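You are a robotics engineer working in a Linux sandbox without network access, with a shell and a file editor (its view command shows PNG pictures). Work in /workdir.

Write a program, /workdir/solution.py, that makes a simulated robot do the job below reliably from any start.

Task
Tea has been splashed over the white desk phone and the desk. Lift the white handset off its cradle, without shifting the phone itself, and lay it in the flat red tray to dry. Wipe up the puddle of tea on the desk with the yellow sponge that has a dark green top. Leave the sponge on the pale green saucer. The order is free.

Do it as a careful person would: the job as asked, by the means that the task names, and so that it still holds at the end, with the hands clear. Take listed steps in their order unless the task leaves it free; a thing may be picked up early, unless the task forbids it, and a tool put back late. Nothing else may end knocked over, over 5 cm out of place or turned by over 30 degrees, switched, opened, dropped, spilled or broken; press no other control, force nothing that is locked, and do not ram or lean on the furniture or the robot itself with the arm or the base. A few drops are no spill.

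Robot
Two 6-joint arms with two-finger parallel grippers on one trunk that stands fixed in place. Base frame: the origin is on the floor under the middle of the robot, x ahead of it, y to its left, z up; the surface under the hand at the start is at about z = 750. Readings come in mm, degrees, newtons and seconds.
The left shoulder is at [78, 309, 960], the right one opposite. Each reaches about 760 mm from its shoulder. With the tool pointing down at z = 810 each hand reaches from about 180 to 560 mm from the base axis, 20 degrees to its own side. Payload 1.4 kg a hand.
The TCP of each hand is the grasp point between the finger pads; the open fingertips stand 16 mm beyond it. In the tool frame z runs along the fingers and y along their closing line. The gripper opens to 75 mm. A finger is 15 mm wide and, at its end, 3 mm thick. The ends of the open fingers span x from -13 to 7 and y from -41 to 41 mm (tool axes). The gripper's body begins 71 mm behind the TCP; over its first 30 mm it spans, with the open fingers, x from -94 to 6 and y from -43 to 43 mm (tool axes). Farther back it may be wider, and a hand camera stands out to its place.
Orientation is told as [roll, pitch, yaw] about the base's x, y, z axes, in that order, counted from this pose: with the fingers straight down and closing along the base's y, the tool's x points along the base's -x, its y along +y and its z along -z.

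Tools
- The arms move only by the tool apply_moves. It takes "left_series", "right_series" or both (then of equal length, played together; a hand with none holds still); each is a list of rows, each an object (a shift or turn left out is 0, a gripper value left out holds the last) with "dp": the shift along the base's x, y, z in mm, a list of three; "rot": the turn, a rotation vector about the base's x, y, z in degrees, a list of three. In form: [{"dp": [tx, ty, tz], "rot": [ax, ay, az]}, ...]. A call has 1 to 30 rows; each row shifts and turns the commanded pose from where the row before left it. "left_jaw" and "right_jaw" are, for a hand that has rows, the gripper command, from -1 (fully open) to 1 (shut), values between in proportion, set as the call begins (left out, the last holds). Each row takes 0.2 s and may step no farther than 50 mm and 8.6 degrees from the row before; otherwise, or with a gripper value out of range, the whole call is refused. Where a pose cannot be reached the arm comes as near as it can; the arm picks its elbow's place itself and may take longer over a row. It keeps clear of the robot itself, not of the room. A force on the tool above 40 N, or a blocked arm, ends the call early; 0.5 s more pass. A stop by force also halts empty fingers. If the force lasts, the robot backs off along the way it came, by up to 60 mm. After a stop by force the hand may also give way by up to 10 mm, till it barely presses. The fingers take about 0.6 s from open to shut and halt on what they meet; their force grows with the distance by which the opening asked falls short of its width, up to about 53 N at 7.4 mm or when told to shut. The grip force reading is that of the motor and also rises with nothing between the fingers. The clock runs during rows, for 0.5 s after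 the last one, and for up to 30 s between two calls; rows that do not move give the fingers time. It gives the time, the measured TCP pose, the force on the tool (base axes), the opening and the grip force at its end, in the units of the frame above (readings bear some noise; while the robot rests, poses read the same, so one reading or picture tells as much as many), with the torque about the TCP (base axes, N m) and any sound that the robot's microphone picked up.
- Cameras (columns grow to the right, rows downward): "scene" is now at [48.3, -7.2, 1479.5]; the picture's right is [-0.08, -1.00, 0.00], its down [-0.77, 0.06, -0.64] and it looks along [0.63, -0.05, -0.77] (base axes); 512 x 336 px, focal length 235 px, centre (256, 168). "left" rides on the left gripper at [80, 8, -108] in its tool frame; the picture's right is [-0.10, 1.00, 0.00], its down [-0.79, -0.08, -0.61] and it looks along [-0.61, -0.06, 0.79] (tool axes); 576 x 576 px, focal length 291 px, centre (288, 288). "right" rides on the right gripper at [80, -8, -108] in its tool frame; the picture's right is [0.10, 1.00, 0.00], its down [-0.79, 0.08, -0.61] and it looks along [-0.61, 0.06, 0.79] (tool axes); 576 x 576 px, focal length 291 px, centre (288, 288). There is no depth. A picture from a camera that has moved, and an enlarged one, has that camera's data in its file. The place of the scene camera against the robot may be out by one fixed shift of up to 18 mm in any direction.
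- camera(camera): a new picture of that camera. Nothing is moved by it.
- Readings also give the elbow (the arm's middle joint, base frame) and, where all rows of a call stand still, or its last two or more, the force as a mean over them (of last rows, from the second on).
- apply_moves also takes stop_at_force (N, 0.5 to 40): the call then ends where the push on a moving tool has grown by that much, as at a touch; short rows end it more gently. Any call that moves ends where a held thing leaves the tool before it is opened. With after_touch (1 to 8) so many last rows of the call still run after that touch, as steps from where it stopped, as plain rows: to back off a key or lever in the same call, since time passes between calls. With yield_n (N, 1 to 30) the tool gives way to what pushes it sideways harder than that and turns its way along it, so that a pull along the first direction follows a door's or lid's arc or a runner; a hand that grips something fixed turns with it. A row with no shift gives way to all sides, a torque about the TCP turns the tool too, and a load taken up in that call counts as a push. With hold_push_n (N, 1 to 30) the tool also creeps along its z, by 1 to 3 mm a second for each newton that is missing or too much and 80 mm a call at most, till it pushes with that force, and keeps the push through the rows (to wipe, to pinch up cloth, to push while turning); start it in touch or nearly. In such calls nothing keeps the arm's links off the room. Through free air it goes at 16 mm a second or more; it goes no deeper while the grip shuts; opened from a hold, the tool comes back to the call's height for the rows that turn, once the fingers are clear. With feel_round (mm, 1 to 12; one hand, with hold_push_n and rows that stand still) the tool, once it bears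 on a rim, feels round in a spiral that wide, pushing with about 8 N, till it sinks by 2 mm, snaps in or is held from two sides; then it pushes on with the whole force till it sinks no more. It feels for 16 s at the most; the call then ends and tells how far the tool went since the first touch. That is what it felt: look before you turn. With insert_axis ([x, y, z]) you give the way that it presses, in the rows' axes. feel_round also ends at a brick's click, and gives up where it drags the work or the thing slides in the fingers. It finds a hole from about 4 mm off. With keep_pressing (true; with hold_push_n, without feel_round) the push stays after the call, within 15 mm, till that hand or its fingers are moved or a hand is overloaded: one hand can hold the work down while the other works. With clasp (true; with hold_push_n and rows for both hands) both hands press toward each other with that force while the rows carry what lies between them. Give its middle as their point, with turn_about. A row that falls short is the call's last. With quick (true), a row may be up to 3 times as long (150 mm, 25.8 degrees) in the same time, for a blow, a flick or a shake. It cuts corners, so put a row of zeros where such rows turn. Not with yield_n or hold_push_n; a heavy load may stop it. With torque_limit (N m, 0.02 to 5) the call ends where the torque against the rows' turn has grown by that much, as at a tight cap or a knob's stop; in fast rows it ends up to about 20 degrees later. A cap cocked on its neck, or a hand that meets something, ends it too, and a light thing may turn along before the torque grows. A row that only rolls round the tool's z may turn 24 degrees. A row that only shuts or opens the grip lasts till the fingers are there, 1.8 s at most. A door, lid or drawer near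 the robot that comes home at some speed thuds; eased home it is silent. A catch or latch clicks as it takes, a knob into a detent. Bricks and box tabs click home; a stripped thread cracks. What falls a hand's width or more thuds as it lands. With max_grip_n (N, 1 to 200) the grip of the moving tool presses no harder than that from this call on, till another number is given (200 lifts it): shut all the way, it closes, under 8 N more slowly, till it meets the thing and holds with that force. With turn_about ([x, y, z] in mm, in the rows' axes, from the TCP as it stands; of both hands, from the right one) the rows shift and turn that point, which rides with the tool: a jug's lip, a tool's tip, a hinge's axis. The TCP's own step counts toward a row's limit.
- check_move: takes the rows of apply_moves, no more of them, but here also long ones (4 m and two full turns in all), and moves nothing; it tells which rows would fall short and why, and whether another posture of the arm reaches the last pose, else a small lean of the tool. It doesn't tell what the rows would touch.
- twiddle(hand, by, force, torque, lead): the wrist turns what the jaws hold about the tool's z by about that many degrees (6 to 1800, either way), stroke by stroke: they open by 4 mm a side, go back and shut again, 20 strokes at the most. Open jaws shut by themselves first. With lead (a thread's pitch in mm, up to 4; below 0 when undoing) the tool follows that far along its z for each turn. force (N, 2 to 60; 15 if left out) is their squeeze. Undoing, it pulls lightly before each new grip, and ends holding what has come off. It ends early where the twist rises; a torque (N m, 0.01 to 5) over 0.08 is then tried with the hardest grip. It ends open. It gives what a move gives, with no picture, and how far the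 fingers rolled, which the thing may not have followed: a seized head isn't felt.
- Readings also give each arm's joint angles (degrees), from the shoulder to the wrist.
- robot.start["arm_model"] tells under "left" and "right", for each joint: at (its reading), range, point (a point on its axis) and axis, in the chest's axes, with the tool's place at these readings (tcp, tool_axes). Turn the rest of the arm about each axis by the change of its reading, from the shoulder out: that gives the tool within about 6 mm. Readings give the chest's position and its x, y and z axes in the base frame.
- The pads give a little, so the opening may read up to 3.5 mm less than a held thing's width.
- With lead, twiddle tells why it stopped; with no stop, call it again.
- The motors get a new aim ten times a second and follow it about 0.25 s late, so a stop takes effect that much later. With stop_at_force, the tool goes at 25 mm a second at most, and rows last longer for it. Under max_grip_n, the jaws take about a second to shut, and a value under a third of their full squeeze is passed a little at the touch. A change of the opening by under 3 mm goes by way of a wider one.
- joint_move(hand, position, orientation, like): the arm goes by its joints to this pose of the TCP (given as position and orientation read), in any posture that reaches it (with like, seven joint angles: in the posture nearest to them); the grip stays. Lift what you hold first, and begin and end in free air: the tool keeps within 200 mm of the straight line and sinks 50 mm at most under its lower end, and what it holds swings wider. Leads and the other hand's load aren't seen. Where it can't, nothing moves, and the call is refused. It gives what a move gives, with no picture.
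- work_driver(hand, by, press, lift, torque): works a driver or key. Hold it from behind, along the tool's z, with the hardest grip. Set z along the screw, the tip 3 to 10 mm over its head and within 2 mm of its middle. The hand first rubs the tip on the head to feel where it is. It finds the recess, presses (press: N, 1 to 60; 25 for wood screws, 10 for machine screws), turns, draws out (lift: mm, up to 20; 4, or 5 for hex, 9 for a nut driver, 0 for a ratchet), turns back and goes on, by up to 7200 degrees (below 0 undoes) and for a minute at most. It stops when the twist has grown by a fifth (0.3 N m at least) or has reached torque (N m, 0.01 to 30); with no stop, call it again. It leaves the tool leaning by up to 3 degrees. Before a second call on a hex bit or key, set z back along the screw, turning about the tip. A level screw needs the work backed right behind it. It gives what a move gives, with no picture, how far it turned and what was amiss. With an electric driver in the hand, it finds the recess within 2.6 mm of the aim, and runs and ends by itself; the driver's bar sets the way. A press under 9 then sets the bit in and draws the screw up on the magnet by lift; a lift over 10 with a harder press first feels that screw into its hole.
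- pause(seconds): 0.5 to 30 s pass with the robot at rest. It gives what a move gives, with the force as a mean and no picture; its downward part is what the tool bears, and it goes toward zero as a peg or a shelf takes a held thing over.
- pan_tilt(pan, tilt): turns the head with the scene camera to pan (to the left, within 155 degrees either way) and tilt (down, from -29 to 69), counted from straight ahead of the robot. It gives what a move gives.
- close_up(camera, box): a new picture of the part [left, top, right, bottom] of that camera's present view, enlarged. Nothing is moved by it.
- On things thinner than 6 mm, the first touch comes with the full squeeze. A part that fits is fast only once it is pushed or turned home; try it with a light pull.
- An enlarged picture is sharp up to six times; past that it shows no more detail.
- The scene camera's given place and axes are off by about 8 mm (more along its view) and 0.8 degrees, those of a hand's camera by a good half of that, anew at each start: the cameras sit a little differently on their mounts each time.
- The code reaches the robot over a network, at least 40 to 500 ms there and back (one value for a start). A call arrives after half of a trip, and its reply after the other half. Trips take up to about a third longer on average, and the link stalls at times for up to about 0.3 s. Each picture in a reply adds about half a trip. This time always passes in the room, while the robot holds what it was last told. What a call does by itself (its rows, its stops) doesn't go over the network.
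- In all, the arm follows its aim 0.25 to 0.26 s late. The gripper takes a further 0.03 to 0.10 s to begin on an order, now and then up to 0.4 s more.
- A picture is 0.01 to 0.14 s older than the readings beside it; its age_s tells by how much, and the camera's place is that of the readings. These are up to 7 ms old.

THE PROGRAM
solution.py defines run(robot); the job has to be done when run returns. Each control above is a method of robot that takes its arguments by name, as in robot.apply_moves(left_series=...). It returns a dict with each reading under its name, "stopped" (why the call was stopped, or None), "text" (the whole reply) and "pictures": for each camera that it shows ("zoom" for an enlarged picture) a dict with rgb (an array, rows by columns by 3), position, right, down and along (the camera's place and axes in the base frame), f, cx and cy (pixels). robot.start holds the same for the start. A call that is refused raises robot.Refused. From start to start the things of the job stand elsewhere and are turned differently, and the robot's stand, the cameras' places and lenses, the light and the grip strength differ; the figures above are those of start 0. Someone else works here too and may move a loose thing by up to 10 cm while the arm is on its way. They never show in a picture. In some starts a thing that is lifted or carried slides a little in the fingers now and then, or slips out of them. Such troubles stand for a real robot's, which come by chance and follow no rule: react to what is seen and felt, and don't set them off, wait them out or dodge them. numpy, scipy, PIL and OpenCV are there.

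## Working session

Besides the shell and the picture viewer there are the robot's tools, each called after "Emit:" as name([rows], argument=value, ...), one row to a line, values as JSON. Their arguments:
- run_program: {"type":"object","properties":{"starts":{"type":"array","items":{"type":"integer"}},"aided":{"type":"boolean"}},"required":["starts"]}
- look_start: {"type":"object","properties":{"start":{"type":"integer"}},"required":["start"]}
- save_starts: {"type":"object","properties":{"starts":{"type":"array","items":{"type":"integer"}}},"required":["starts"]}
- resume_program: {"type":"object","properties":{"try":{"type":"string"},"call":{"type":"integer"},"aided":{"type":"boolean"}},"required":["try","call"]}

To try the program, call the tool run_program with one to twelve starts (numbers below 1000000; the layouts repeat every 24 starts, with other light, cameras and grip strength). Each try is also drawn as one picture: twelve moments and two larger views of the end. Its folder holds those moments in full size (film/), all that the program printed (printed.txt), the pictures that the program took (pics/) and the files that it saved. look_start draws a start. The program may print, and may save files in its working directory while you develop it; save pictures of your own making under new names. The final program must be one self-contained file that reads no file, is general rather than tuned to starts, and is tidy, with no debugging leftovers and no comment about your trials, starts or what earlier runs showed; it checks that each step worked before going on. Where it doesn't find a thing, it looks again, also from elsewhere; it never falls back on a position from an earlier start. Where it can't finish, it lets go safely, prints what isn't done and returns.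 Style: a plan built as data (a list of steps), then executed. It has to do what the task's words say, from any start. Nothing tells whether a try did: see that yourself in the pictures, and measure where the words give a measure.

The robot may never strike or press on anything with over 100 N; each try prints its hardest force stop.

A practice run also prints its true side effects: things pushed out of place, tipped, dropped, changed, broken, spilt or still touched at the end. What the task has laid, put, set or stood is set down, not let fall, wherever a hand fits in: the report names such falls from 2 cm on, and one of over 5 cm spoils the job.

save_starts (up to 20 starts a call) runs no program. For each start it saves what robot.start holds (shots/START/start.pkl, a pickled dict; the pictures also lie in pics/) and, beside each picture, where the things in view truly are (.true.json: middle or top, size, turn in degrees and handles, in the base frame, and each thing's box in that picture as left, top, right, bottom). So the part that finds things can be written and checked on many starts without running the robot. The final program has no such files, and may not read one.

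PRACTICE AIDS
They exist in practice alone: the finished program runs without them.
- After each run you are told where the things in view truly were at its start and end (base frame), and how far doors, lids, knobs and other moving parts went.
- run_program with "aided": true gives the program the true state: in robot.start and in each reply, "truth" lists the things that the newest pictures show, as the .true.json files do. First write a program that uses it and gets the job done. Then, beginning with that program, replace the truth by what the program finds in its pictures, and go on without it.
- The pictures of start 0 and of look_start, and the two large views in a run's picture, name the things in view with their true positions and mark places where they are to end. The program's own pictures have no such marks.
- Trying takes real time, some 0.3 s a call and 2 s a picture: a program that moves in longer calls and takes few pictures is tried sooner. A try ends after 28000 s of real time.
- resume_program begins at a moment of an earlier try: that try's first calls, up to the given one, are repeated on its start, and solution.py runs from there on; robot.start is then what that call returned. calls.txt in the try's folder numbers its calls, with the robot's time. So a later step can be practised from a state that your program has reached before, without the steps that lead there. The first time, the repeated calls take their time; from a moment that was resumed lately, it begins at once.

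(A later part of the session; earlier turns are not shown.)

View /workdir/dev/ba.png

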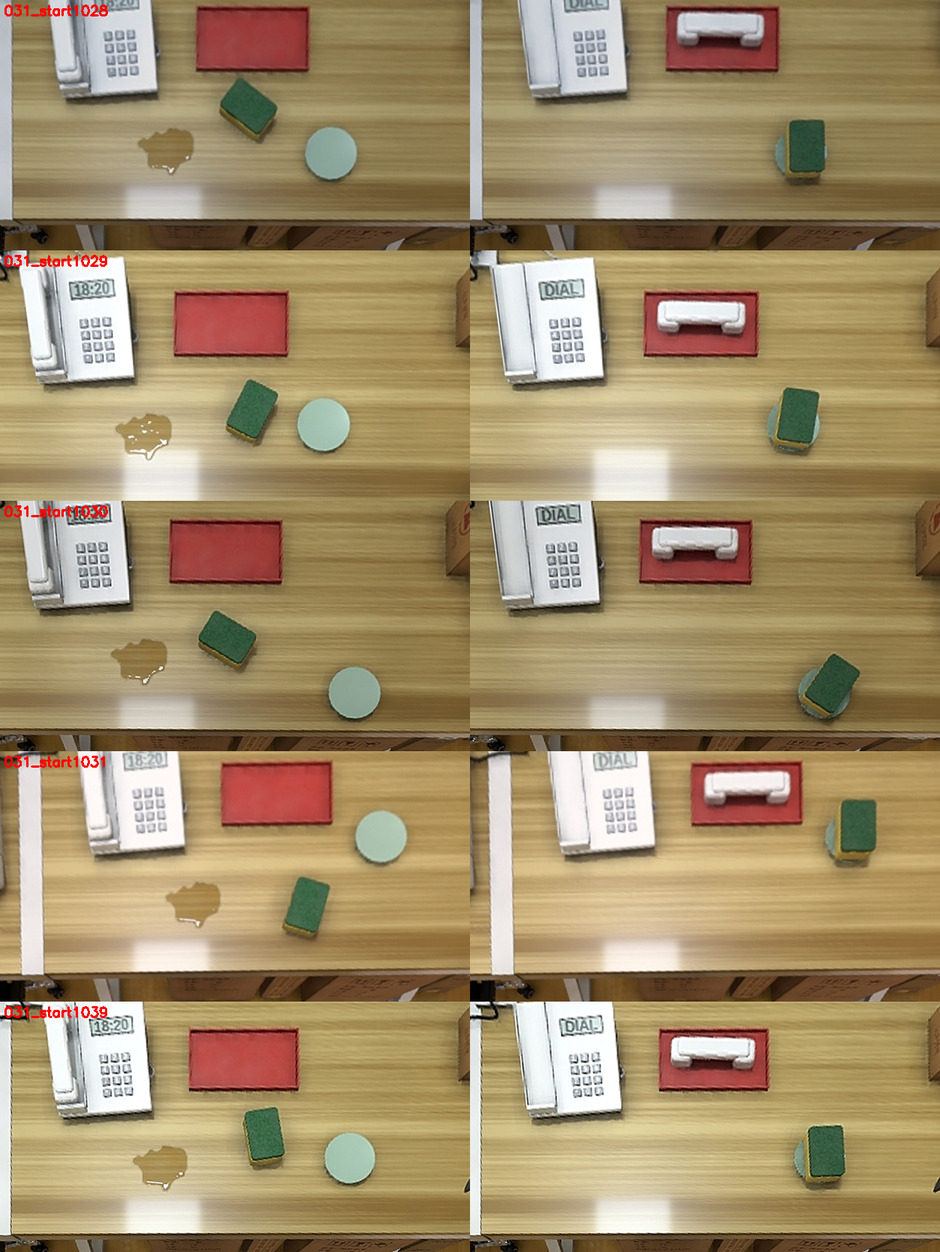

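View /workdir/dev/a.png

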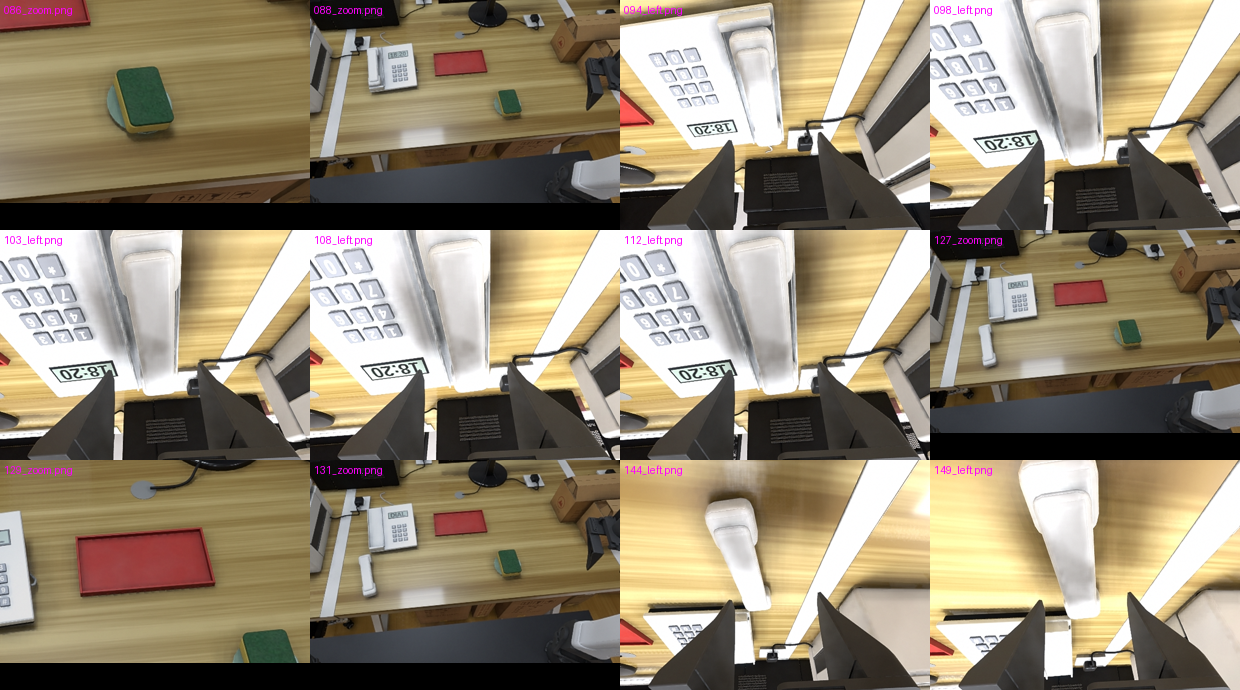

